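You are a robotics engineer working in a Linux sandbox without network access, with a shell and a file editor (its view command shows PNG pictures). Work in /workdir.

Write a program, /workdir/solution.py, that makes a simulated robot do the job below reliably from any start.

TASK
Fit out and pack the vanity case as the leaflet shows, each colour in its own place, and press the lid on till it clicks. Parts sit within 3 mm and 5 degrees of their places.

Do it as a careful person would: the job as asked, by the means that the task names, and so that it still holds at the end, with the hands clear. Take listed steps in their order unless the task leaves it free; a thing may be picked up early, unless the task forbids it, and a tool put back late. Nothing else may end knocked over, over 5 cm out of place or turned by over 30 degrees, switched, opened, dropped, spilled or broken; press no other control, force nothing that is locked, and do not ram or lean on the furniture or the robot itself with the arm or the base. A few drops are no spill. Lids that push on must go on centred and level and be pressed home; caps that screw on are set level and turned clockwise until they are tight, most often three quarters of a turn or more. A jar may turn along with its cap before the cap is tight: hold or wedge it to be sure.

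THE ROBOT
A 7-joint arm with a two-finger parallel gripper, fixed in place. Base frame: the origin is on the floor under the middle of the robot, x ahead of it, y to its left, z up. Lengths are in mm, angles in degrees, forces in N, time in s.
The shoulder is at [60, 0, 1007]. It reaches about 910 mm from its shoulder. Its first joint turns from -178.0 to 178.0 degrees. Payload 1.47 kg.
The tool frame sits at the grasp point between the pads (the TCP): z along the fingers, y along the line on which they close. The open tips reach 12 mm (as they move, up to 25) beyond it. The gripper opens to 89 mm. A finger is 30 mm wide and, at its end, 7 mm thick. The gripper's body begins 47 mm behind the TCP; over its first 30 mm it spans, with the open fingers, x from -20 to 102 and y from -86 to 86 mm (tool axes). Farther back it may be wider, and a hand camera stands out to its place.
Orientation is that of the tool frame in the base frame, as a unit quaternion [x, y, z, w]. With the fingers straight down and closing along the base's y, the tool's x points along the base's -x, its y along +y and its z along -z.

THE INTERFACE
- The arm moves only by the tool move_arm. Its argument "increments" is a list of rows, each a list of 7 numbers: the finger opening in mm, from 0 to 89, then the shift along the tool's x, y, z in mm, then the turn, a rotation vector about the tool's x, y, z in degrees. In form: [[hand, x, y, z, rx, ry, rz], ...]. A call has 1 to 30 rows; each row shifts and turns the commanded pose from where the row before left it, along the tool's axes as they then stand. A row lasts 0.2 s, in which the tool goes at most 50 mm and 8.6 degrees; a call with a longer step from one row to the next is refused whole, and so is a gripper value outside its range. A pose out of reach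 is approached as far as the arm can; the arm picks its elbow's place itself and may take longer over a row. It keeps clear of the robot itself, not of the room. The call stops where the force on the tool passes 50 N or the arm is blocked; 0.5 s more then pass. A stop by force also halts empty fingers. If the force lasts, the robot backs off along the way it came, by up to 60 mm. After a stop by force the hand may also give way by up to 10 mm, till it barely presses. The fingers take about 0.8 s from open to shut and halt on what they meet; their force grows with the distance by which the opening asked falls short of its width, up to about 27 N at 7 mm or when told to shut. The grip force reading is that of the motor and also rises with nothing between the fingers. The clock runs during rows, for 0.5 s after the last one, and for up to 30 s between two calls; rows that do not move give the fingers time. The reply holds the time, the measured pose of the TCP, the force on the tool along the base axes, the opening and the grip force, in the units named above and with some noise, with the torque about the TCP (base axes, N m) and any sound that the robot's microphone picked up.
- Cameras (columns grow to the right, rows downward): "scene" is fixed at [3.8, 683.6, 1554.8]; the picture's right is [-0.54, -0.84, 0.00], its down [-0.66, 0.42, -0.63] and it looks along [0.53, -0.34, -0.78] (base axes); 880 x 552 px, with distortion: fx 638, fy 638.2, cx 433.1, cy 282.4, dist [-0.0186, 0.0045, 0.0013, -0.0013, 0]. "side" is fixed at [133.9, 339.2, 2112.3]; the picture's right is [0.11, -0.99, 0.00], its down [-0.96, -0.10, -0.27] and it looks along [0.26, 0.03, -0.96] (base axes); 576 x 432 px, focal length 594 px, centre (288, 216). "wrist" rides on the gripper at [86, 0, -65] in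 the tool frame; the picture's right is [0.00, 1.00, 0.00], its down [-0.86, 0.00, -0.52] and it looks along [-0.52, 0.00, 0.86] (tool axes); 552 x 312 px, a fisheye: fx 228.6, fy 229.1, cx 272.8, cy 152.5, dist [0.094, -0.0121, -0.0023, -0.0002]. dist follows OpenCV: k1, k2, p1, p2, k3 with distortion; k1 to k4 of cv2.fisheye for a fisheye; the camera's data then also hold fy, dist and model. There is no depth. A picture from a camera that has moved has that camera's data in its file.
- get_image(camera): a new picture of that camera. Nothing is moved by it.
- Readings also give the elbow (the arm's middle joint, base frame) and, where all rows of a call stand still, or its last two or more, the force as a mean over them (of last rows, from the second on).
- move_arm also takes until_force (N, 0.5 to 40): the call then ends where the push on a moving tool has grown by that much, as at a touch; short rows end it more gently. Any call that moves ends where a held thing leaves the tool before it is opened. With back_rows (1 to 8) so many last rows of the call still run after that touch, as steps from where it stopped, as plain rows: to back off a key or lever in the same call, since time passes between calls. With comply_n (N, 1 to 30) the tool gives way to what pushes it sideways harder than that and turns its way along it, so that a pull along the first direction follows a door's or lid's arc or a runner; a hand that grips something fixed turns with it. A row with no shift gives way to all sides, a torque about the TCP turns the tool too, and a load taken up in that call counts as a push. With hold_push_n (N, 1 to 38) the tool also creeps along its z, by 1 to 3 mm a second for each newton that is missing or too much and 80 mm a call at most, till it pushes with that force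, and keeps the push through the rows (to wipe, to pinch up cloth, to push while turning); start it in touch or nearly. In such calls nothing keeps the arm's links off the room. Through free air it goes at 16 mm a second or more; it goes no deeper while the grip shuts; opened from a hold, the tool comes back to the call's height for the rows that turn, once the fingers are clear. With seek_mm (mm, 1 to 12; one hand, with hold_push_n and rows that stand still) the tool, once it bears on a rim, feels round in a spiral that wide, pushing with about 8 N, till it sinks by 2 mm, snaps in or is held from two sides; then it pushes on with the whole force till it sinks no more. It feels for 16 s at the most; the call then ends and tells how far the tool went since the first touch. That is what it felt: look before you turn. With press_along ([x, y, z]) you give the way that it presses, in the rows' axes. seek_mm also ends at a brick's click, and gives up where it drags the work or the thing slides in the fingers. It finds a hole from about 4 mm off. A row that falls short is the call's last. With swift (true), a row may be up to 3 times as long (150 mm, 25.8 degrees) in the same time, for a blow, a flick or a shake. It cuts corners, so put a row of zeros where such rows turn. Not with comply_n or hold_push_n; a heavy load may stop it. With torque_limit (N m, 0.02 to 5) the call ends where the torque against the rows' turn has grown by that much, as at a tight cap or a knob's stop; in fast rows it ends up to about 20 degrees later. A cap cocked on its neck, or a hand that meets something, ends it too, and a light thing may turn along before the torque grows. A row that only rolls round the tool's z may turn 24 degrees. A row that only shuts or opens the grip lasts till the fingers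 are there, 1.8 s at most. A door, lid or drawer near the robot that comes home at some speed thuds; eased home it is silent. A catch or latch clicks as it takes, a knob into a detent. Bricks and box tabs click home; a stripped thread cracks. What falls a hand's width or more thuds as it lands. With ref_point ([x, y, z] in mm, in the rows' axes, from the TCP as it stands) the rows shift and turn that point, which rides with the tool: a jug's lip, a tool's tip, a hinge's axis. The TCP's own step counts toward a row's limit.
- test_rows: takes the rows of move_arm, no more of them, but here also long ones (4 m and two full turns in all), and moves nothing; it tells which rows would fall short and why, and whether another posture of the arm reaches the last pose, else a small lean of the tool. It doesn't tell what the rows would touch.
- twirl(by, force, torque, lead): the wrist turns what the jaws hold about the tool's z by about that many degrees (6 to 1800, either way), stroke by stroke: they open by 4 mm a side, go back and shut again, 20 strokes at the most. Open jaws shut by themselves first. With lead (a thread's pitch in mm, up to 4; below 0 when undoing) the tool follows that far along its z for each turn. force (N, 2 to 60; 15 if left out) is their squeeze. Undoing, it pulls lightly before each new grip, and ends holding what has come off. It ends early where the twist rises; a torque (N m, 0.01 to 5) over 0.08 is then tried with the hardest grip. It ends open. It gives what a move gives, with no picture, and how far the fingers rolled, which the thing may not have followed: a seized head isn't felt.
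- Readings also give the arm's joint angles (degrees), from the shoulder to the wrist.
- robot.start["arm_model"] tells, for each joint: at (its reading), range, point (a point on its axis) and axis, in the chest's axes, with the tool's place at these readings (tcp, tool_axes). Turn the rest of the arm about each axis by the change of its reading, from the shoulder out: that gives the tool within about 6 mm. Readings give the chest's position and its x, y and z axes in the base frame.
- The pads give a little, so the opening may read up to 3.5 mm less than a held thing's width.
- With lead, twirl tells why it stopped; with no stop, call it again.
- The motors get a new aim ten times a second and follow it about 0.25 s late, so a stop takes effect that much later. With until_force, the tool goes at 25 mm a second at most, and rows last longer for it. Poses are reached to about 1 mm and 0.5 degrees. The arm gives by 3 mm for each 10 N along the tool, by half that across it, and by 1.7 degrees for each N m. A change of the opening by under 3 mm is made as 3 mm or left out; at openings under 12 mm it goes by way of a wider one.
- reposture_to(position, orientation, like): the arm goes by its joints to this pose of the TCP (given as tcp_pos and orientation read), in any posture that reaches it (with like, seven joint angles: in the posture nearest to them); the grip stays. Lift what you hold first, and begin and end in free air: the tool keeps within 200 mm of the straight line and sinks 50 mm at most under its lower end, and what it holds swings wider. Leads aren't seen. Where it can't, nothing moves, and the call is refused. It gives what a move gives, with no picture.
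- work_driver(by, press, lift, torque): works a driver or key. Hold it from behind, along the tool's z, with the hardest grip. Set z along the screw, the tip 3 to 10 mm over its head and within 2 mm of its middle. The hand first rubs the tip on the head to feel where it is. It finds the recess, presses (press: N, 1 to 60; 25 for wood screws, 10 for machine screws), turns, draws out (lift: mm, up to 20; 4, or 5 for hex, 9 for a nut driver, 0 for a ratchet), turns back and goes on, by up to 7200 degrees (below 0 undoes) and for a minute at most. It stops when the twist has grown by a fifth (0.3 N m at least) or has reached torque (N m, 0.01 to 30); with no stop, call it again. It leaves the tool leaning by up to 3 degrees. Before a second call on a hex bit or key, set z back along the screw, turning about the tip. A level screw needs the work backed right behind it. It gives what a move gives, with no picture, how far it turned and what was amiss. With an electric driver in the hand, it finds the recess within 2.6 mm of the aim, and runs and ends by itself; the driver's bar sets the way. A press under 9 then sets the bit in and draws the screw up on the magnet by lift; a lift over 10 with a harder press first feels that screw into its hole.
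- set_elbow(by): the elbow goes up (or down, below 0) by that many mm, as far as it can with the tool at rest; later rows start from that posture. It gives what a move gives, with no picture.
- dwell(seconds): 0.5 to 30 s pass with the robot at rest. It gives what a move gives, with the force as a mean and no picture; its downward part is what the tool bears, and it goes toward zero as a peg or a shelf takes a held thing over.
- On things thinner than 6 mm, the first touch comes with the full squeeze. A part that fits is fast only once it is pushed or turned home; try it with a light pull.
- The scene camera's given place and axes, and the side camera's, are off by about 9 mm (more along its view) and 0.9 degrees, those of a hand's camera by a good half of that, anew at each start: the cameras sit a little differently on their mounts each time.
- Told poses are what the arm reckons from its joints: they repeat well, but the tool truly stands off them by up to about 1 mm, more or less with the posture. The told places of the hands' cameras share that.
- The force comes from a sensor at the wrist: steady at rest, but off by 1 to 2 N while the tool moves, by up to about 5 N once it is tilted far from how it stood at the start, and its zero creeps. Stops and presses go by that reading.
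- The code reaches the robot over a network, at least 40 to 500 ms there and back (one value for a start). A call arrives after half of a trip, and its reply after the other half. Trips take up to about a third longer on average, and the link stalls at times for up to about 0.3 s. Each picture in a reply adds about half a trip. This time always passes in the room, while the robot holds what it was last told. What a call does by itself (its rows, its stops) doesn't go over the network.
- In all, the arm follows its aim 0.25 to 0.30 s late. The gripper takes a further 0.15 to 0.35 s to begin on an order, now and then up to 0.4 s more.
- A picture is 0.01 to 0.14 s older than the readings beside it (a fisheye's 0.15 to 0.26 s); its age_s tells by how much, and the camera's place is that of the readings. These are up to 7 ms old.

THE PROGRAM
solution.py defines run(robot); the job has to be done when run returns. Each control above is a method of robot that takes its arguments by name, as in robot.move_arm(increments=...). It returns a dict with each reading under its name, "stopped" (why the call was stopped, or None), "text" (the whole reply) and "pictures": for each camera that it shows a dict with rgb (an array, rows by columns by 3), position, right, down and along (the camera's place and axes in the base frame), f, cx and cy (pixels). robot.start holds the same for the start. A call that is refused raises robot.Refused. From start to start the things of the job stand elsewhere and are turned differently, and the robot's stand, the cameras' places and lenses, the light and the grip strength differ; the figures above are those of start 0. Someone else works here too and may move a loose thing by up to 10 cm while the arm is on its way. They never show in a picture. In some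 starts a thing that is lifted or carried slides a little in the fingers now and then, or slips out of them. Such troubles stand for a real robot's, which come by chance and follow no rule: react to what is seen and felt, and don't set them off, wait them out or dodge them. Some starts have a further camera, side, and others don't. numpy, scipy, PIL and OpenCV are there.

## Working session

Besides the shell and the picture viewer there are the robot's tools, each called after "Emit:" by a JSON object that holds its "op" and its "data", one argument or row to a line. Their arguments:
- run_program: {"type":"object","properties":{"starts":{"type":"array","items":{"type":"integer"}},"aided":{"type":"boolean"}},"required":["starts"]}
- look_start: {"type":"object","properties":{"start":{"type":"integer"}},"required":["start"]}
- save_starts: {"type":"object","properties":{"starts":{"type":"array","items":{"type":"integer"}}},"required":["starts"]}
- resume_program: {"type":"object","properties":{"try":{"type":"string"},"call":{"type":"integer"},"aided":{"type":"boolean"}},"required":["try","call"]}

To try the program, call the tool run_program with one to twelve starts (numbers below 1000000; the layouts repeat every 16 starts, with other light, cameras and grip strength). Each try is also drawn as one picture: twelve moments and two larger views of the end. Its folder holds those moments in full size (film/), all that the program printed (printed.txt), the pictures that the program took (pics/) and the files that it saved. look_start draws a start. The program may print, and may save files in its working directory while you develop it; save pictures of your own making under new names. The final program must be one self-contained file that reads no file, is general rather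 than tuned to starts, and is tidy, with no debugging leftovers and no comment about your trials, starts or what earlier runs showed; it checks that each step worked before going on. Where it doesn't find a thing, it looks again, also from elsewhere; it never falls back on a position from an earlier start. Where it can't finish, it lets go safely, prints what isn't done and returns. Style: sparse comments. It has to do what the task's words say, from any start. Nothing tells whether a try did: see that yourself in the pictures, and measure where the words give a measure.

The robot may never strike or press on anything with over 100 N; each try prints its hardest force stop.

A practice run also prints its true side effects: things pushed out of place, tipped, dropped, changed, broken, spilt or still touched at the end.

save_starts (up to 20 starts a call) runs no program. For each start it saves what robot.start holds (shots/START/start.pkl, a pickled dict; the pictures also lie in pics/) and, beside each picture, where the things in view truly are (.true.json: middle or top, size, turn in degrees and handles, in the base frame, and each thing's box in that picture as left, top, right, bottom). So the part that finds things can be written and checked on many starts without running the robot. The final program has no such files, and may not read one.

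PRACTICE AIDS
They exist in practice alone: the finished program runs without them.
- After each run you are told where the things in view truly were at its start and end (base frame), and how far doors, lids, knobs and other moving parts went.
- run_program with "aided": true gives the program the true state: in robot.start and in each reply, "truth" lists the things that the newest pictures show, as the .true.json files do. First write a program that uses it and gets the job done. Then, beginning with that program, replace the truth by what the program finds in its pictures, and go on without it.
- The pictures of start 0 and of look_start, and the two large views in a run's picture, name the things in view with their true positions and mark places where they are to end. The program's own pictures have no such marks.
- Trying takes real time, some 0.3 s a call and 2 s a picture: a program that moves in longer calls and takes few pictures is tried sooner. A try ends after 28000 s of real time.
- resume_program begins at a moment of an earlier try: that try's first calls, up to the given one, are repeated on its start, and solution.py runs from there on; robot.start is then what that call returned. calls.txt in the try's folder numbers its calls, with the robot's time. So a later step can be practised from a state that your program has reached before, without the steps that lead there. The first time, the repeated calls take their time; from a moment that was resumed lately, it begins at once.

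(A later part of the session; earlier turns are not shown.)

```bash
cd /workdir && wc -l src/*.py solution.py && cat src/f_pack.py
```

```text
   220 src/a_geom.py
   125 src/b1_models.py
   273 src/b2_view.py
   184 src/b3_search.py
   126 src/c_arm.py
   204 src/d_plan.py
   249 src/e_scene.py
   393 src/f_pack.py
  1820 solution.py
  3594 total


# ---------------------------------------------------------------- the job

TOUCHED = "the force on the tool changed"
ATTEMPTS = 10


class Packer:
    def __init__(self, robot):
        self.arm = Arm(robot)
        self.scene = Scene(self.arm)
        self.held = self.grip = self.held_width = self.idle = None
        self.clicked = False
        self.placings = collections.Counter()

    def work(self):
        scene = self.scene
        scene.find_case()
        scene.take_stock()
        for thing in scene.things:
            for _ in range(3):
                if thing.T is not None and self.precarious(thing):
                    self.attempt(self.secure, thing)
        attempts, audited = collections.Counter(), set()
        while thing := next((thing for thing in scene.things if not thing.done), None):
            if thing.kind in ("tray", "lid") and thing not in audited:
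                audited.add(thing)
                self.attempt(self.audit_under, thing)
                continue
            attempts[thing] += 1
            if attempts[thing] > ATTEMPTS:
                raise Trouble(f"the {thing.name} could not be put in its place")
            self.attempt(self.fit, thing)

    def attempt(self, step, thing):
        try:
            step(thing)
        except (Trouble, self.arm.robot.Refused) as trouble:
            print(f"{thing.name}: {trouble}")
            self.recover(thing)

    def audit_under(self, cover):
        things = self.scene.things
        self.scene.audit(things[0 if cover.kind == "tray" else things.index(self.scene.tray) + 1:things.index(cover)])

    def precarious(self, thing):
        return thing.kind in ("lipstick", "compact") and angle_between(upmost(thing, thing.T)[:3, 2], Z) > 10 \
            and apply(inv(self.scene.bench), thing.centre())[1] < -210

    def secure(self, thing):
        """Moves a thing that teeters at the table's edge onto the board."""
        if thing.lost:
            self.scene.find(thing, thing.centre())
        if self.precarious(thing):
            self.move(thing, home=False)

    def fit(self, thing):
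        scene = self.scene
        if thing.lost:
            scene.find(thing, None if thing.T is None else thing.centre())
            if self.near_home(thing):
                scene.inspect(thing)
                thing.lost = False
        if not self.in_place(thing) and self.move(thing, home=True):
            self.placings[thing] += 1
            scene.inspect(thing)
        thing.done = self.in_place(thing)
        if thing.done:
            print(f"{thing.name}: in place")

    def in_place(self, thing):
        """The demands ease toward the task's limits as attempts go by."""
        distance, angle = self.scene.misplacement(thing)
        allowed = min(1.7 + 0.3 * self.placings[thing], 2.7) + 0.7 * thing.snug
        if thing.kind == "lid":
            return self.clicked and distance < 8
        return not thing.lost and distance < allowed and angle < 3.5

    def near_home(self, thing):
        x, y, z = (thing.centre() - thing.centre(self.scene.home(thing))) @ self.scene.case.T[:3, :3]
        sideways, turn = (3, 6) if thing.snug else (11, 20)
        return np.hypot(x, y) < sideways and z < 12 and self.scene.misplacement(thing)[1] < turn

    def plan(self, thing, home):
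        """A grip, a pick and a put that the arm can follow, and whether the put is the thing's place or only a halt."""
        arm, scene = self.arm, self.scene
        planner = Planner(arm, thing, scene.world(thing))
        halts = None
        for _ in range(12):
            plan = None
            if home and self.near_home(thing):
                plan = planner.best_nudge(scene.nearest_home(thing))
            elif home and not (thing.round and thing.tilt() > 45):
                plan = planner.best(equivalents(thing, scene.home(thing)), limit=16)
            direct = plan is not None
            if not direct:
                halts = planner.free_places(scene.bench, thing.centre()) if halts is None else halts
                plan = planner.best(halts)
            if plan is None:
                break
            way = []
            for stop in plan[1:]:
                above = scene.overhead(stop.tool)
                way += [(above, arm.twist(above)), stop.tool, above]
                if not arm.can_follow(way):
                    note("refused", stop is plan[1])  #D
                    planner.refused.append(stop.tool)
                    break
            else:
                return (*plan, direct)
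        self.placings[thing] += 1
        raise Trouble("there is no way to grip it")

    def move(self, thing, home):
        """Takes a thing to its place or to a halt on the board. True if it was put in its place."""
        scene = self.scene
        grip, pick, put, direct = self.plan(thing, home)
        nudge, before = direct and self.near_home(thing), thing.T
        scene.travel(pick.tool, opening=pick.opening)
        if not nudge and not self.confirm(thing, pick):
            return False
        self.take(thing, grip, motion_between(thing, before, thing.T) @ pick.tool)
        if nudge:
            self.lift(0 if thing.snug else 2)
        else:
            self.lift(self.depth(thing))
            self.carry(put, direct)
        self.put_down(put, direct)
        return direct

    def confirm(self, thing, pick):
        """Looks from above the pick. False if the thing or its neighbours have moved, so that the plan is void."""
        scene, before = self.scene, thing.T
        view = scene.picture()
        if scene.recheck(thing, view, STILL_THERE):
            return not [other for other in scene.neighbours_moved(thing.centre(), view, thing) if self.has_moved(other)]
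        scene.find(thing, thing.centre())
        if mismatch(thing, thing.T, before) > 3:
            print(f"{thing.name}: it has moved")
            return False
        scene.travel(pick.tool, opening=pick.opening)
        return True

    def has_moved(self, thing):
        before = thing.T
        try:
            self.scene.find(thing, thing.centre())
        except Trouble:
            return False
        note("refound", thing.name, mismatch(thing, before, thing.T))  #D
        return True

    def take(self, thing, grip, tool):
        arm = self.arm
        near = arm.within_reach(shifted(tool, 30 * way_out(tool)), slack=3)
        arm.go(arm.within_reach(shifted(near, 12 * Z), slack=3), step=20, turn=4)
        arm.go(near, tool, step=5, turn=2, ease=False, until_force=6)
        miss, opening = inv(tool) @ arm.T, arm.opening
        self.idle = arm.force, arm.moment
        arm.grip(0)
        note("take", thing.name, arm.width, miss[:3, 3], arm.force)  #D
        grip.T = grip.T @ pose(miss[:3, 3] * [1, 0, 1], rot(rotvec(miss) * Y))
        self.held, self.grip, self.held_width = thing, grip, arm.width
        if not max(grip.width - 4, 1.2) < arm.width < grip.width + 3 or not self.check_take():
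            self.held = None
            arm.grip(opening)
            raise Trouble("the fingers did not close on it as planned")

    def fit_in_hand(self, view, motions, give, axes):
        """Fits the held thing from several starts. The first one counts unless another does clearly better."""
        thing, world = self.held, self.scene.world(self.held)
        pinch, expected = apply(self.arm.T, self.grip.pinch), self.arm.T @ inv(self.grip.T)
        fits = []
        for shift, turn in motions:
            fit = Fit(thing, shifted(turned(expected, turn, pinch), shift), [view], world, give, axes, about=pinch)
            fit.merit = fit.quality + appearance(thing).score(fit.T, [view]) / 2
            fit.slip = apply(fit.T @ inv(expected), pinch) - pinch, rotvec(fit.T @ inv(expected))
            fits.append(fit)
        best = max([fits[0]] + [fit for fit in fits if fit.merit > fits[0].merit + 0.15], key=lambda fit: fit.merit)
        note("in hand", fits[0].merit, best.merit, best.quality, best.count, best.slip[0] @ axes, best.slip[1] @ axes, self.arm.width,  #D
             truth_error(self.scene, thing, best.T))  #D
        return best

    def check_take(self):
        """Measures where the fingers have closed on the thing. False if it was moved at the last moment."""
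        if self.held.kind == "divider":
            return True
        closing, up = self.arm.T[:3, 1], way_out(self.arm.T)
        across = np.cross(closing, up)
        fit = self.fit_in_hand(self.scene.picture(), [(step * across, 0 * Z) for step in (0, -7, 7, -14, 14, -22, 22)],
                               (0.8, 0.1, 0.3, 0.1, 0.3, 0.1), np.column_stack([across, closing, up]))
        if fit.merit < GONE or np.linalg.norm(fit.slip[0]) > 5:
            return False
        if fit.quality > 0.35:
            self.grip.T = inv(fit.T) @ self.arm.T
        return True

    def check_hold(self, view):
        """Measures how the thing sits in the fingers, in case it has slid or swung on the way."""
        arm, thing = self.arm, self.held
        if arm.width < 0.6 * self.held_width:
            raise Trouble("it slipped out of the fingers")
        if thing.kind != "divider":
            motions = [(-drop * way_out(arm.T), swung * arm.T[:3, 1]) for drop in (0, 6, 12, 18) for swung in (0, -10, 10)]
            fit = self.fit_in_hand(view, motions, (1.0, 0.15, 2.5, 2.0 if thing.kind == "lid" else 0.3, 3.0, 0.2), arm.T[:3, :3])
            shift, swung = np.linalg.norm(fit.slip, axis=1)
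            if fit.quality > 0.35 and (thing.kind in ("tray", "lid") or shift > 2.5 or swung > 4):
                self.grip.T = inv(fit.T) @ arm.T

    def depth(self, thing):
        """How far a thing has to rise straight before it may swing."""
        x, y, z = apply(inv(self.scene.case.T), thing.T[:3, 3])
        return max(RIM + 5 - z, 22) if abs(x) < 110 and abs(y) < 75 else 22

    def lift(self, height):
        if height:
            self.arm.go(self.holding_at(self.arm.aim @ inv(self.grip.T), height), step=6, turn=2)

    def carry(self, put, home):
        """Brings the held thing over the put, with a look at it and at the case on the way."""
        scene, thing = self.scene, self.held
        goal = inv(scene.case.T) @ put.T
        aside = -50 * scene.case.T[:3, 1] * (home and thing.kind in ("tray", "lid"))
        scene.travel(shifted(put.tool, aside), (thing, apply(inv(self.grip.T), thing.corners)))
        view = scene.picture()
        self.check_hold(view)
        thing.T = self.arm.T @ inv(self.grip.T)
        if home:
            scene.refit_case([view], play=0.5)
            put.T = scene.case.T @ goal
        scene.travel(put.T @ self.grip.T, (thing, apply(inv(self.grip.T), thing.corners)))
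        self.idle = self.arm.force, self.arm.moment

    def put_down(self, put, home):
        arm, thing = self.arm, self.held
        if not home:
            self.set_down(put.T)
        elif thing.kind == "divider":
            self.slot_in(put.T)
        elif thing.kind == "lid":
            arm.heard = ""
            self.press_home(self.nest(put.T))
        elif thing.snug:
            self.nest(put.T)
        else:
            self.set_down(put.T)
        high = self.height_over(put.T) > 3
        arm.grip(put.opening)
        if high and thing.kind == "divider" and not home:
            self.feel(put.T, 0, 2, 4)
            arm.grip(0)
            arm.grip(put.opening)
        self.held, thing.T = None, put.T
        self.back_off()
        self.clicked |= home and thing.kind == "lid" and "snap" in arm.heard

    def back_off(self):
        arm = self.arm
        arm.move(arm.within_reach(shifted(arm.aim, 32 * way_out(arm.T)), slack=2), step=8, turn=2)

    def holding_at(self, T, rise=0.0):
        """The tool's pose that holds the thing some way above T."""
        T = shifted(T, rise * self.scene.case.T[:3, 2])
        return self.arm.within_reach(T @ self.grip.T, about=T[:3, 3], slack=2)

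    def height_over(self, T):
        return (self.arm.T @ inv(self.grip.T))[2, 3] - T[2, 3]

    def feel(self, T, rise, step, force):
        """Lowers the thing to some way above T. True if it touched first."""
        stopped = self.arm.move(self.holding_at(T, rise), step=step, turn=2, ease=False, until_force=force)
        note("feel", rise, bool(stopped), self.height_over(T), self.arm.force @ self.scene.bench[:3, :3], self.arm.moment @ self.scene.bench[:3, :3])  #D
        if stopped and TOUCHED not in stopped:
            raise Trouble(f"the arm stopped: {stopped}")
        return bool(stopped)

    def eased(self, T):
        """T, shifted so that the held thing bears less on what it touches sideways."""
        push = (self.arm.force - self.idle[0]) * [1, 1, 0]
        return shifted(T, unit(push) * min(0.2 * np.linalg.norm(push), 2) * (np.linalg.norm(push) > 1.8))

    def set_down(self, T):
        self.held.T = T
        self.arm.go(self.holding_at(T, min(self.depth(self.held) + 10, self.height_over(T))), step=15, turn=4)
        if self.height_over(T) < 6 or not self.feel(T, 4, 4, 4):
            self.feel(T, -1, 0.8, 3)
        elif self.height_over(T) > 30:
            raise Trouble("it met something on its way down")

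    def slot_in(self, T):
        """Passes a divider through the rim askew, where it has room at both ends, then squares it over its grooves."""
        arm, rim = self.arm, RIM - self.held.place[2, 3]
        askew = -16 * np.sign(arm.present_twist()) * Z
        if self.height_over(T) > rim:
            self.sound_ends(T, rim)
            arm.go(self.holding_at(turned(T, askew, T[:3, 3]), rim + 8), turn=4)
            if self.feel(turned(T, askew, T[:3, 3]), rim - 8, 3, 5):
                raise Trouble("it met the rim")
            arm.go(self.holding_at(T, rim - 8), turn=2.5)
        for _ in range(4):
            T = self.eased(T)
            if self.height_over(T) < 6 or not self.feel(T, 4, 3, 8):
                self.feel(self.eased(T), -0.5, 1, 5)
                return
        if self.height_over(T) > 25:
            T = self.eased(T)
            arm.go(self.holding_at(T, rim - 8), step=3)
            arm.go(self.holding_at(turned(T, askew, T[:3, 3]), rim - 8), turn=2.5)
            raise Trouble("it missed its grooves")

    def sound_ends(self, T, rim):
        """The camera sees a held divider edge on, so each end is brought close over the rim to feel if it hangs low."""
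        for end in (-1, 1):
            over = shifted(T, 10 * end * T[:3, 0])
            self.arm.go(self.holding_at(over, rim + 25), step=15)
            if self.feel(over, rim + 3, 2.5, 3) or np.linalg.norm(self.arm.moment - self.idle[1]) > 0.2:
                raise Trouble("it has slid in the fingers")

    def nest(self, T):
        """Lowers a thing into or over a close fit, feeling round for the way in where it lands on an edge."""
        arm = self.arm
        for x, y in ((0, 0), (0, 1.2), (0, -1.2), (1.2, 0), (-1.2, 0)):
            aim = shifted(T, self.scene.case.T[:3, :3] @ (x, y, 0))
            arm.go(self.holding_at(aim, min(14, self.height_over(T) + 6 * bool(x or y))), step=10, turn=3)
            for _ in range(2):
                if not self.feel(aim, -1, 1, 5) or self.height_over(T) < 3:
                    return aim
                aim = self.eased(aim)
            arm.seek(8, 3)
            note("sought", self.height_over(T), (inv(T) @ arm.T @ inv(self.grip.T))[:3, 3])  #D
            if self.height_over(T) < 3:
                return shifted(T, ((arm.T @ inv(self.grip.T))[:3, 3] - T[:3, 3]) * [1, 1, 0])
        raise Trouble("it would not go in")

    def press_home(self, T):
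        arm = self.arm
        for depth in (3, 6, 9, 12):
            T = self.eased(T)
            arm.go(self.holding_at(T, -depth), step=1.5, ease=False)
            arm.wait()
            note("press", depth, self.height_over(T), arm.force, arm.heard)  #D
            if "snap" in arm.heard or arm.force[2] > 30:
                break
        arm.go(self.holding_at(T, 0), step=2)

    def recover(self, thing):
        """Frees the hand after a failed step and marks the thing to be looked for."""
        arm = self.arm
        arm.wait()
        thing.lost = True
        if self.held and arm.width > 0.6 * self.held_width:
            try:
                self.put_aside()
                return
            except Trouble as trouble:
                print(f"{thing.name}: {trouble}")
        if self.held:
            thing.T = arm.T @ inv(self.grip.T)
            self.held = None
            arm.grip(max(arm.width + 8, 14))
        self.back_off()

    def put_aside(self):
        arm, scene, thing, grip = self.arm, self.scene, self.held, self.grip
        thing.T = arm.T @ inv(grip.T)
        self.lift(self.depth(thing))
        planner = Planner(arm, thing, scene.world(thing))
        put = planner.best_stop(grip, planner.stops(grip, planner.free_places(scene.bench, thing.centre())), False)
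        if put is None:
            raise Trouble("there is no room to set it down")
        self.carry(put, False)
        self.put_down(put, False)

    def withdraw(self):
        arm = self.arm
        above = self.scene.overhead(arm.T)
        arm.move(above, step=20)
        arm.move(arm.within_reach(shifted(above, 60 * Z - 80 * unit((above[:3, 3] - arm.shoulder) * [1, 1, 0]))))


def run(robot):
    packer = Packer(robot)
    try:
        packer.work()
    except (Trouble, robot.Refused) as trouble:
        print(f"Stopped: {trouble}")
    except Exception:  #D
        import traceback; print(traceback.format_exc())  #D
    packer.withdraw()
    left = [thing.name for thing in packer.scene.things if not thing.done]
    print(f"Not done: {', '.join(left)}" if left else "The case is packed and its lid has clicked home.")
    dump(packer)  #D
```

```bash
cd /workdir && cat src/c_arm.py src/e_scene.py dev/tail.py
```

```text
# ---------------------------------------------------------------- the arm

SHOULDER_TO_WRIST, WRIST_OFFSET, WRIST_TO_TCP = 648.0, 76.0, 247.0
CAMERA = pose([86, 0, -65], np.column_stack([Y, unit(np.array([-0.856, 0, -0.517])), unit(np.array([-0.517, 0, 0.856]))]))


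class Arm:
    def __init__(self, robot):
        self.robot = robot
        model = robot.start["arm_model"]
        chest = pose(robot.start["chest position"], np.array(robot.start["chest axes"]).T)
        self.shoulder = apply(chest, model["point"][0])
        self.opening = 89.0
        self.heard = ""
        self.read(robot.start)
        self.aim = self.T

    def read(self, reply):
        self.reply = reply
        self.T = pose(reply["tcp_pos"], Rotation.from_quat(reply["orientation"]).as_matrix())
        self.width = reply["grip_width"]
        self.force = np.array(reply["contact_force"], float)
        self.moment = np.array(reply["moment"], float)
        self.heard += str(reply.get("heard") or "")

    def slack(self, T):
        """Roughly how far inside the arm's reach a pose lies."""
        d = T[:3, 3] - WRIST_TO_TCP * T[:3, 2] - self.shoulder
        along = d @ T[:3, 2]
        across = np.linalg.norm(d - along * T[:3, 2])
        return SHOULDER_TO_WRIST - np.hypot(along, across - WRIST_OFFSET)

    def within_reach(self, T, about=None, slack=8.0):
        """T, leant about a point just as far as the arm needs to reach it."""
        about = T[:3, 3] if about is None else about
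        axis = unit(np.cross(about - self.shoulder, Z))
        for _ in range(100):
            if self.slack(T) >= slack:
                break
            T = turned(T, 0.5 * axis, about)
        return T

    def outward(self, p):
        return bearing(p - self.shoulder)

    def twist(self, T, near=0.0):
        """The tool's heading from the outward direction; of its equals the one closest to near."""
        return near + wrap(heading_and_lean(T)[0] - self.outward(T[:3, 3]) - near)

    def present_twist(self):
        return self.twist(self.T, -self.reply["joint angles"][6])

    def path(self, A, twist_a, B, twist_b, step, turn, ease=True):
        """Poses along the straight line from A to B, with the heading wound from one twist to the other."""
        heading, lean_a = heading_and_lean(A)
        lean_b = heading_and_lean(B)[1]
        spin = twist_b - twist_a + wrap(self.outward(B[:3, 3]) - self.outward(A[:3, 3]))
        shift = B[:3, 3] - A[:3, 3]
        rows = max(np.linalg.norm(shift) / step, np.hypot(abs(spin), np.linalg.norm(lean_b - lean_a)) * 1.08 / turn)
        count = int(rows) + 1
        speed = np.ones(count)
        if ease and rows > 0.5:
            speed = np.concatenate([[0.3, 0.7], np.ones(count - 1), [0.7, 0.3]])
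        return [pose(A[:3, 3] + s * shift, rot(lean_a + s * (lean_b - lean_a)) @ downward(heading + s * spin))
                for s in np.cumsum(speed) / speed.sum()]

    def rows(self, poses):
        steps = [inv(a) @ b for a, b in zip([self.aim] + poses, poses)]
        return [[float(x) for x in (self.opening, *d[:3, 3], *rotvec(d))] for d in steps]

    def route(self, goals, step, turn, ease=True):
        """Poses through goals, each a pose or a pose with its twist."""
        A, twist_a, poses = self.aim, self.present_twist(), []
        for goal in goals:
            B, twist_b = goal if isinstance(goal, tuple) else (goal, self.twist(goal, twist_a))
            poses += self.path(A, twist_a, B, twist_b, step, turn, ease)
            A, twist_a = B, twist_b
        return poses

    def can_follow(self, goals):
        for turn in (30, 60, 120):
            rows = self.rows(self.route(goals, 2000, turn, ease=False))
            if len(rows) <= 30:
                break
        try:
            return "every row is in reach" in self.robot.test_rows(increments=rows)["text"]
        except self.robot.Refused:
            return False

    def move(self, *goals, step=40.0, turn=8.0, ease=True, **options):
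        """Goes through the goals and comes to rest. Returns why it stopped short, or None."""
        poses = self.route(goals, step, turn, ease)
        rows = self.rows(poses + poses[-1:] * 2)
        for first in range(0, len(rows), 30):
            self.read(self.robot.move_arm(increments=rows[first:first + 30], **options))
            stopped = self.reply["stopped"] or ("out of reach" if "out of reach" in self.reply["text"] else None)
            if stopped:
                self.wait()
                self.aim = self.T
                return stopped
        miss = inv(poses[-1]) @ self.T
        share = 1.0 if np.linalg.norm(miss[:3, 3]) > 6 else 0.25
        self.aim = poses[-1] @ pose(share * miss[:3, 3], rot(share * rotvec(miss)))
        return None

    def go(self, *goals, **options):
        stopped = self.move(*goals, **options)
        if stopped:
            raise Trouble(f"the arm stopped: {stopped}")

    def seek(self, force, width):
        """Bears down and feels round for a way in."""
        self.read(self.robot.move_arm(increments=[[self.opening] + [0.0] * 6] * 5, hold_push_n=force, seek_mm=width,
                                      press_along=[float(x) for x in -self.T[2, :3]]))
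        note("seek", self.reply["text"].split("\n")[:3], self.force)  #D
        self.wait()
        self.aim = self.T

    def wait(self, seconds=0.5):
        self.read(self.robot.dwell(seconds=seconds))

    def grip(self, opening):
        self.opening = float(np.clip(opening, 0, 89))
        self.read(self.robot.move_arm(increments=[[self.opening] + [0.0] * 6] * 2))


# ---------------------------------------------------------------- keeping track of things

FOUND, STILL_THERE, SEATED, GONE = 0.85, 0.7, 0.6, 0.4
RIM = 70.0
SURVEY = [(330, -70), (220, -200), (110, -70), (0, -200), (-110, -70), (-220, -200), (-330, -70)]
SECOND_SURVEY = [(-420, -200), (-330, 20), (-280, -140), (-120, -230), (0, 0), (120, -230), (280, -140), (330, 20), (400, -200)]


class Scene:
    def __init__(self, arm):
        self.arm = arm
        self.case = Thing("case", "case", case_solid(), ["pink"], None)
        self.things = list(leaflet_steps())
        self.tray = next(thing for thing in self.things if thing.kind == "tray")
        self.bench = self.fixtures = self.cast = None
        self.error = np.zeros(6)

    def world(self, *without):
        return union([self.fixtures] + [thing.solid.at(thing.T) for thing in [self.case, *self.things]
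                                        if thing.T is not None and thing not in without])

    def overhead(self, T, load=None):
        """T, raised till the hand and the points that it carries pass over everything."""
        points = np.vstack([group[::5] for group, _ in hand_points(60)] + ([] if load is None else [load[1]]))
        level = WORK_HEIGHTS[1] + 120 if self.case.T is None else (20 if load is None else 30) + max(
            apply(thing.T, thing.corners)[:, 2].max() for thing in [self.case, *self.things]
            if thing.T is not None and (load is None or thing is not load[0]))
        for _ in range(2):
            T = self.arm.within_reach(shifted(T, max(level - apply(T, points)[:, 2].min(), 0) * Z))
        return T

    def travel(self, goal, load=None, opening=None):
        """Goes up, and across to above the goal."""
        arm = self.arm
        start, end = self.overhead(arm.aim, load), self.overhead(goal, load)
        speed = dict(step=40, turn=8) if load is None else dict(step=22, turn=5.5)
        if start[2, 3] > arm.aim[2, 3] + 3:
            arm.go(start, step=speed["step"] * 0.6, turn=4)
        if opening is not None:
            arm.opening = opening
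        arm.go((end, arm.twist(end)), **speed)

    def picture(self):
        view = View(self.arm.robot.get_image(camera="wrist")["pictures"]["wrist"], self.arm.T, self.arm.width)
        view.mount(self.error)
        view.balance(self.cast)
        keep(self, view)  #D
        return view

    def look_from(self, eye, heading, pitch, roll=0.0):
        R = downward(heading, pitch, roll)
        try:
            self.travel(pose(eye - R @ CAMERA[:3, 3], R), opening=0.0)
        except Trouble as trouble:
            if "out of reach" not in str(trouble):
                raise
        return self.picture()

    def survey(self, spots, height=290):
        return [self.look_from(apply(self.bench, (x, y, height)), bearing(self.bench[:3, 1]), 31) for x, y in spots]

    def close_views(self, point, offsets=((-50, 30), (50, -20)), height=180):
        heading = bearing(self.bench[:3, 1])
        return [self.look_from(point + self.bench[:3, :3] @ (x, y, height), heading, 25, -x / 5) for x, y in offsets]

    def find_case(self):
        """Finds the case, and from it the hand camera's true mounting and colour cast."""
        arm, case = self.arm, self.case
        views = [View(picture, *((arm.T, arm.width) if camera == "wrist" else ()))
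                 for camera, picture in arm.robot.start["pictures"].items()]
        spots = [T[:3, 3] for _, T in guess_case(case, views) if np.linalg.norm(T[:2, 3] - arm.shoulder[:2]) < 850][:3]
        spots += [arm.shoulder * [1, 1, 0] + rot(Z * a) @ (600, 0, np.mean(WORK_HEIGHTS)) for a in (35, 65, 0, -35, -65)]
        for spot in spots:
            case.T = None
            heading = arm.outward(spot)
            view = self.look_from(spot + rot(Z * heading) @ (-50, 0, 330), heading, 25)
            for score, T in guess_case(case, [view])[:1]:
                note("case guess", score)  #D
                if score > 0.8 and self.measure_case(T, view):
                    return
        raise Trouble("the case was not found")

    def measure_case(self, T, view):
        case = self.case
        case.T = T if T[:3, 1] @ (T[:3, 3] - self.arm.shoulder) > 0 else T @ pose(R=rot(Z * 180))
        views = [view] + [self.look_from(apply(case.T, eye), bearing(case.T[:3, 0]) + heading, pitch, roll)
                          for eye, heading, pitch, roll in (((-60, -70, 260), 180, 20, -15), ((0, 20, 230), 90, 10, 0),
                                                            ((60, -70, 260), 0, 20, 15))]
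        error, quality = calibrate(case, views, bench_solid().at(case.T), np.zeros(6), (10, 8, 6, 4, 2.5, 1.5, 1, 1))
        note("calibrated", error, quality, case.T[:3, 3])  #D
        if quality > 0.5:
            self.error, self.bench, self.fixtures, self.first_views = error, case.T, bench_solid().at(case.T), views
        return quality > 0.5

    def take_stock(self):
        views = self.first_views + self.survey(SURVEY)
        self.error, _ = calibrate(self.case, views, self.fixtures, self.error, (2.5, 1.5, 1, 1))
        self.bench, self.fixtures = self.case.T, bench_solid().at(self.case.T)
        self.cast = np.median([view.cast for view in views], axis=0)
        for view in views:
            view.balance(self.cast)
        order = ["divider", "pot", "bottle", "lid", "tray", "compact", "orange", "black", "silver"]
        wanted = sorted(self.things, key=lambda thing: next(k for k, word in enumerate(order) if word in thing.name))
        wanted = [thing for thing in wanted if not self.locate(thing, views)]
        if wanted:
            views += self.survey(SECOND_SURVEY, 230)
            for thing in wanted:
                self.locate(thing, views, effort=2)
        self.tell_black_from_silver(views)

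    def tell_black_from_silver(self, views):
        pair = [thing for thing in self.things if thing.name.split()[0] in ("black", "silver") and thing.T is not None]
        tops = [apply(upmost(thing, thing.T), [(x, 0, 20) for x in (-28, -15, 10, 28)]) for thing in pair]
        light = [np.median([sample(view.tones, view.project(top))[:, 0] for view in best_views(views, top[2], 4)] or [0]) for top in tops]
        note("silver, black", np.array(light))  #D
        if len(pair) == 2 and light[0] < light[1] - 0.1:
            pair[0].T, pair[1].T = pair[1].T, pair[0].T

    def locate(self, thing, views, effort=1):
        """Searches the views for a thing. True if it was found."""
        search = Search(thing, views, self.world(thing), self.bench)
        starts = [] if thing.T is None else [thing.T]
        if thing.kind == "divider":
            x, y, _ = HOLDERS[thing.name.split()[0]]
            starts.append(self.bench @ pose((x, y, 0)))
        fits = [search.rate(T, best_views(views, thing.centre(T), 4), give=(5, 5, 2, 2, 2, 5)) for T in starts]
        if not any(fit.merit > (STILL_THERE if thing.kind == "divider" else 1.1) for fit in fits):
            fits += search.run(effort)
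        best = max(fits, key=lambda fit: fit.merit, default=None)
        note("locate", thing.name, np.array([fit.merit for fit in fits[:3]]), best and truth_error(self, thing, best.T))  #D
        thing.lost = best is None or best.merit < (STILL_THERE if thing.kind == "divider" else FOUND)
        if not thing.lost:
            thing.T = best.T
        return not thing.lost

    def find(self, thing, near=None):
        """Looks for a thing about a point, then all over the bench."""
        views = []
        if near is not None:
            near = np.append(near[:2], self.bench[2, 3] + 30)
            for offsets, height in ((((-50, 30), (50, -20)), 180), (((90, 50), (0, -80), (-90, -30)), 220)):
                views += self.close_views(near, offsets, height)
                if self.locate(thing, views, effort=2):
                    return
        for spots, height in ((SURVEY, 290), (SECOND_SURVEY, 230)):
            views += self.survey(spots, height)
            if self.locate(thing, views, effort=3):
                return
        raise Trouble(f"the {thing.name} was not found")

    def recheck(self, thing, view, least):
        """False if the view shows that the thing has left its place. Refines that place otherwise."""
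        fit = Search(thing, [view], self.world(thing), self.bench).rate(thing.T, [view], give=(3, 3, 0.2, 0.2, 0.2, 4))
        shift = mismatch(thing, fit.T, thing.T)
        if least > GONE or fit.merit < 0.6:  #D
            note("recheck", thing.name, fit.merit, fit.quality, fit.count, shift, truth_error(self, thing, fit.T))  #D
        if least > GONE and fit.merit > least and shift < 4:
            thing.T = fit.T
            return True
        return least <= GONE and (fit.count < 25 or fit.merit > least)

    def neighbours_moved(self, point, view, busy):
        """Marks as lost what no longer stands near a point. True if there is any such thing."""
        moved = [thing for thing in self.things
                 if thing is not busy and thing.T is not None and not thing.done and not thing.lost
                 and np.linalg.norm(thing.centre() - point) < 150 + thing.size.max() / 2
                 and self.in_plain_sight(thing, view, busy) and not self.recheck(thing, view, GONE)]
        for thing in moved:
            thing.lost = True
        return moved

    def in_plain_sight(self, thing, view, busy):
        points = apply(thing.T, thing.corners[::max(1, len(thing.corners) // 30)])
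        depth = self.world(thing).cast(view.eye, unit(points - view.eye))[0]
        seen = (depth > np.linalg.norm(points - view.eye, axis=1) - 3) & (sample(view.open(), view.project(points), nearest=True) > 0)
        return seen.mean() > 0.8

    def refit_case(self, views, play=2.0):
        """Follows the case and all that it holds, by the tray once that is in, and lines the views up with it."""
        guide = self.tray if self.tray.done else self.case
        world = self.world(guide)
        fits = [Fit(guide, guide.T, [view], world, give=(play, play, 1, 0.08, 0.08, play / 3)) for view in views]
        good = [(view, fit) for view, fit in zip(views, fits) if fit.quality > 0.5 and fit.count > 30]
        if good:
            local = [inv(guide.T) @ fit.T for _, fit in good]
            T = guide.T @ pose(np.mean([A[:3, 3] for A in local], 0) * [1, 1, 0], rot(np.mean([rotvec(A) for A in local], 0) * Z))
        else:
            fit = Fit(guide, guide.T, views, world, reaches=(12, 10, 8, 6, 4, 2.5, 1.5, 1, 1))
            T = fit.T if fit.quality > 0.6 and fit.count > 120 else guide.T
            note("case loose", fit.quality, fit.count)  #D
        motion = T @ inv(guide.T)
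        for thing in [self.case, *(thing for thing in self.things if thing.done)]:
            thing.T = motion @ thing.T
        for view, fit in good:
            view.move(T @ inv(fit.T))
        note("case", min(f.quality for f in fits), min(f.count for f in fits), (inv(self.bench) @ self.case.T)[:3, 3], rotvec(inv(self.bench) @ self.case.T)[2])  #D

    def home(self, thing):
        """A thing's place, which follows the tray's play for what lies on it, and half of that for the lid."""
        T = self.case.T
        if self.tray.done and thing is not self.tray:
            play = inv(T) @ self.tray.T @ inv(self.tray.place)
            share = 0.5 if thing.kind == "lid" else 1.0
            T = T @ pose(share * play[:3, 3] * [1, 1, 0], rot(share * rotvec(play) * Z))
        return T @ thing.place

    def nearest_home(self, thing):
        """Of the poses that count as a thing's place, the one that it is closest to."""
        return min((T for T, cost in equivalents(thing, self.home(thing)) if not cost),
                   key=lambda T: mismatch(thing, T, upmost(thing, thing.T), whole=True))

    def misplacement(self, thing):
        """How far a thing is from its place, in mm and in degrees."""
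        T, place = upmost(thing, thing.T), self.nearest_home(thing)
        angle = angle_between(T[:3, 2], place[:3, 2]) if thing.round else np.linalg.norm(rotvec(T @ inv(place)))
        return np.linalg.norm(thing.centre(T) - thing.centre(place)), angle

    def fit_at_home(self, thing, views):
        """The fit of a thing that rests in or near its place."""
        world, start = self.world(thing), self.nearest_home(thing)
        give = {"divider": (1, 3, 3, 0.1, 2, 2), "tray": (3, 3, 3, 1.5, 1.5, 2), "lid": (3, 3, 3, 1.5, 1.5, 2),
                "compact": (3, 3, 2, 3, 3, 1)}.get(thing.kind, (5, 5, 0.2, 0.1, 0.1, 5))
        steps = [(0, 0, 0)] + ([] if thing.snug else [(4, 0, 0), (-4, 0, 0), (0, 4, 0), (0, -4, 0)])
        first, *others = (Fit(thing, start @ pose(step), views, world, give, axes=start[:3, :3]) for step in steps)
        return max([first] + [fit for fit in others if fit.quality > first.quality + 0.05], key=lambda fit: fit.quality)

    def inspect(self, thing):
        """Measures where a thing that was just put into the case has come to lie."""
        views = self.close_views(thing.centre())
        self.refit_case(views)
        fit = self.fit_at_home(thing, views)
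        looks = appearance(thing).score(fit.T, views)
        thing.T, thing.lost = fit.T, fit.quality + looks / 2 < SEATED
        note("inspect", thing.name, fit.quality, fit.quality + looks / 2, fit.count,  #D
             (inv(self.home(thing)) @ fit.T)[:3, 3], np.array(self.misplacement(thing)), truth_error(self, thing, fit.T))  #D

    def audit(self, things):
        """Looks once more at things that are about to be covered, and marks any that has left its place."""
        views = self.close_views(apply(self.case.T, (0, 0, RIM)), ((-60, 25), (0, -30), (60, 25)), 150)
        self.refit_case(views)
        for thing in things:
            fit = self.fit_at_home(thing, best_views(views, thing.centre(), 2))
            merit = fit.quality + appearance(thing).score(fit.T, best_views(views, thing.centre(), 2)) / 2
            note("audit", thing.name, merit, mismatch(thing, fit.T, thing.T), (inv(self.home(thing)) @ fit.T)[:3, 3])  #D
            if merit < SEATED or mismatch(thing, fit.T, thing.T) > 2.5:
                thing.done = False
                self.inspect(thing)


import pickle, time, inspect as _inspect
LOG, NOTES, ARM = [], [], []
np.set_printoptions(suppress=True, linewidth=200, precision=2)
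def note(*a):
    f = lambda x: f"{x:.2f}" if isinstance(x, (float, np.floating)) else "(" + " ".join(map(f, x)) + ")" if isinstance(x, tuple) else str(x)
    clock = ARM[0].reply.get("clock", 0) if ARM else 0
    NOTES.append(f"{clock:6.1f} p{len(LOG) - 1:<3} " + " ".join(map(f, a)))
def truth_of(th, truth):
    w = th.name.split()
    key = {'bottle': w[0] + ' mini', 'pot': w[0] + ' travel', 'lipstick': w[0] + ' square', 'tray': 'tray', 'compact': 'compact', 'lid': 'case lid', 'divider': ' '.join(w[-2:]), 'case': 'xx'}[th.kind]
    c = [t for t in truth if key in t['name']]
    if th.T is not None: c.sort(key=lambda t: np.linalg.norm(th.centre() - t['centre']))
    return c[0] if c else None
def truth_error(scene, th, T):
    truth = TRUTH[0]
    if not truth: return ""
    old, th.T = th.T, T
    t = truth_of(th, truth); th.T = old
    if not t: return "unseen"
    return f"err {((th.centre(T) - t['centre']) @ scene.bench[:3, :3]).round(1)} yaw {wrap(bearing(T[:3, 0]) - t['yaw']):.0f} tilt {t.get('tilt', 0)}"
TRUTH, LAST = [None], [None]
def keep(scene, view):
    LOG.append(dict(pic=LAST[0], T=scene.arm.T, width=scene.arm.width, truth=TRUTH[0], clock=scene.arm.reply.get('clock'), error=scene.error, cast=scene.cast,
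                    bench=scene.bench, case=scene.case.T, things=[(t.T, t.done) for t in scene.things], tag=[f.function for f in _inspect.stack(0)[2:5]]))
def dump(packer):
    for l in LOG: l['pic'] = dict(l['pic'], rgb=cv2.imencode('.png', np.asarray(l['pic']['rgb']))[1])
    pickle.dump(LOG, open('log.pkl', 'wb'))
    open('notes.txt', 'w').write("\n".join(NOTES) + f"\ncpu {time.process_time():.0f}\n")
class Spy:
    def __init__(self, robot): self.r = robot
    def __getattr__(self, k): return getattr(self.r, k)
    def get_image(self, **k):
        q = self.r.get_image(**k); LAST[0] = q['pictures'][k['camera']]; TRUTH[0] = q.get('truth'); return q
    def move_arm(self, **k):
        q = self.r.move_arm(**k)
        if q.get('heard') or (q['stopped'] and 'changed' not in q['stopped']) or 'out of reach' in q['text']: note('REPLY', q['stopped'], q.get('heard'), q['grip_width'], np.array(q['tcp_pos']), 'out of reach' in q['text'])
        return q
_run, _init, _print = run, Arm.__init__, print
def print(*a):
    note('PRINT', *a)
    if 'in place' not in a[0]: _print(*a)
def _spy_init(self, robot): _init(self, robot); ARM[:] = [self]
Arm.__init__ = _spy_init
def run(robot): _run(Spy(robot))
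```

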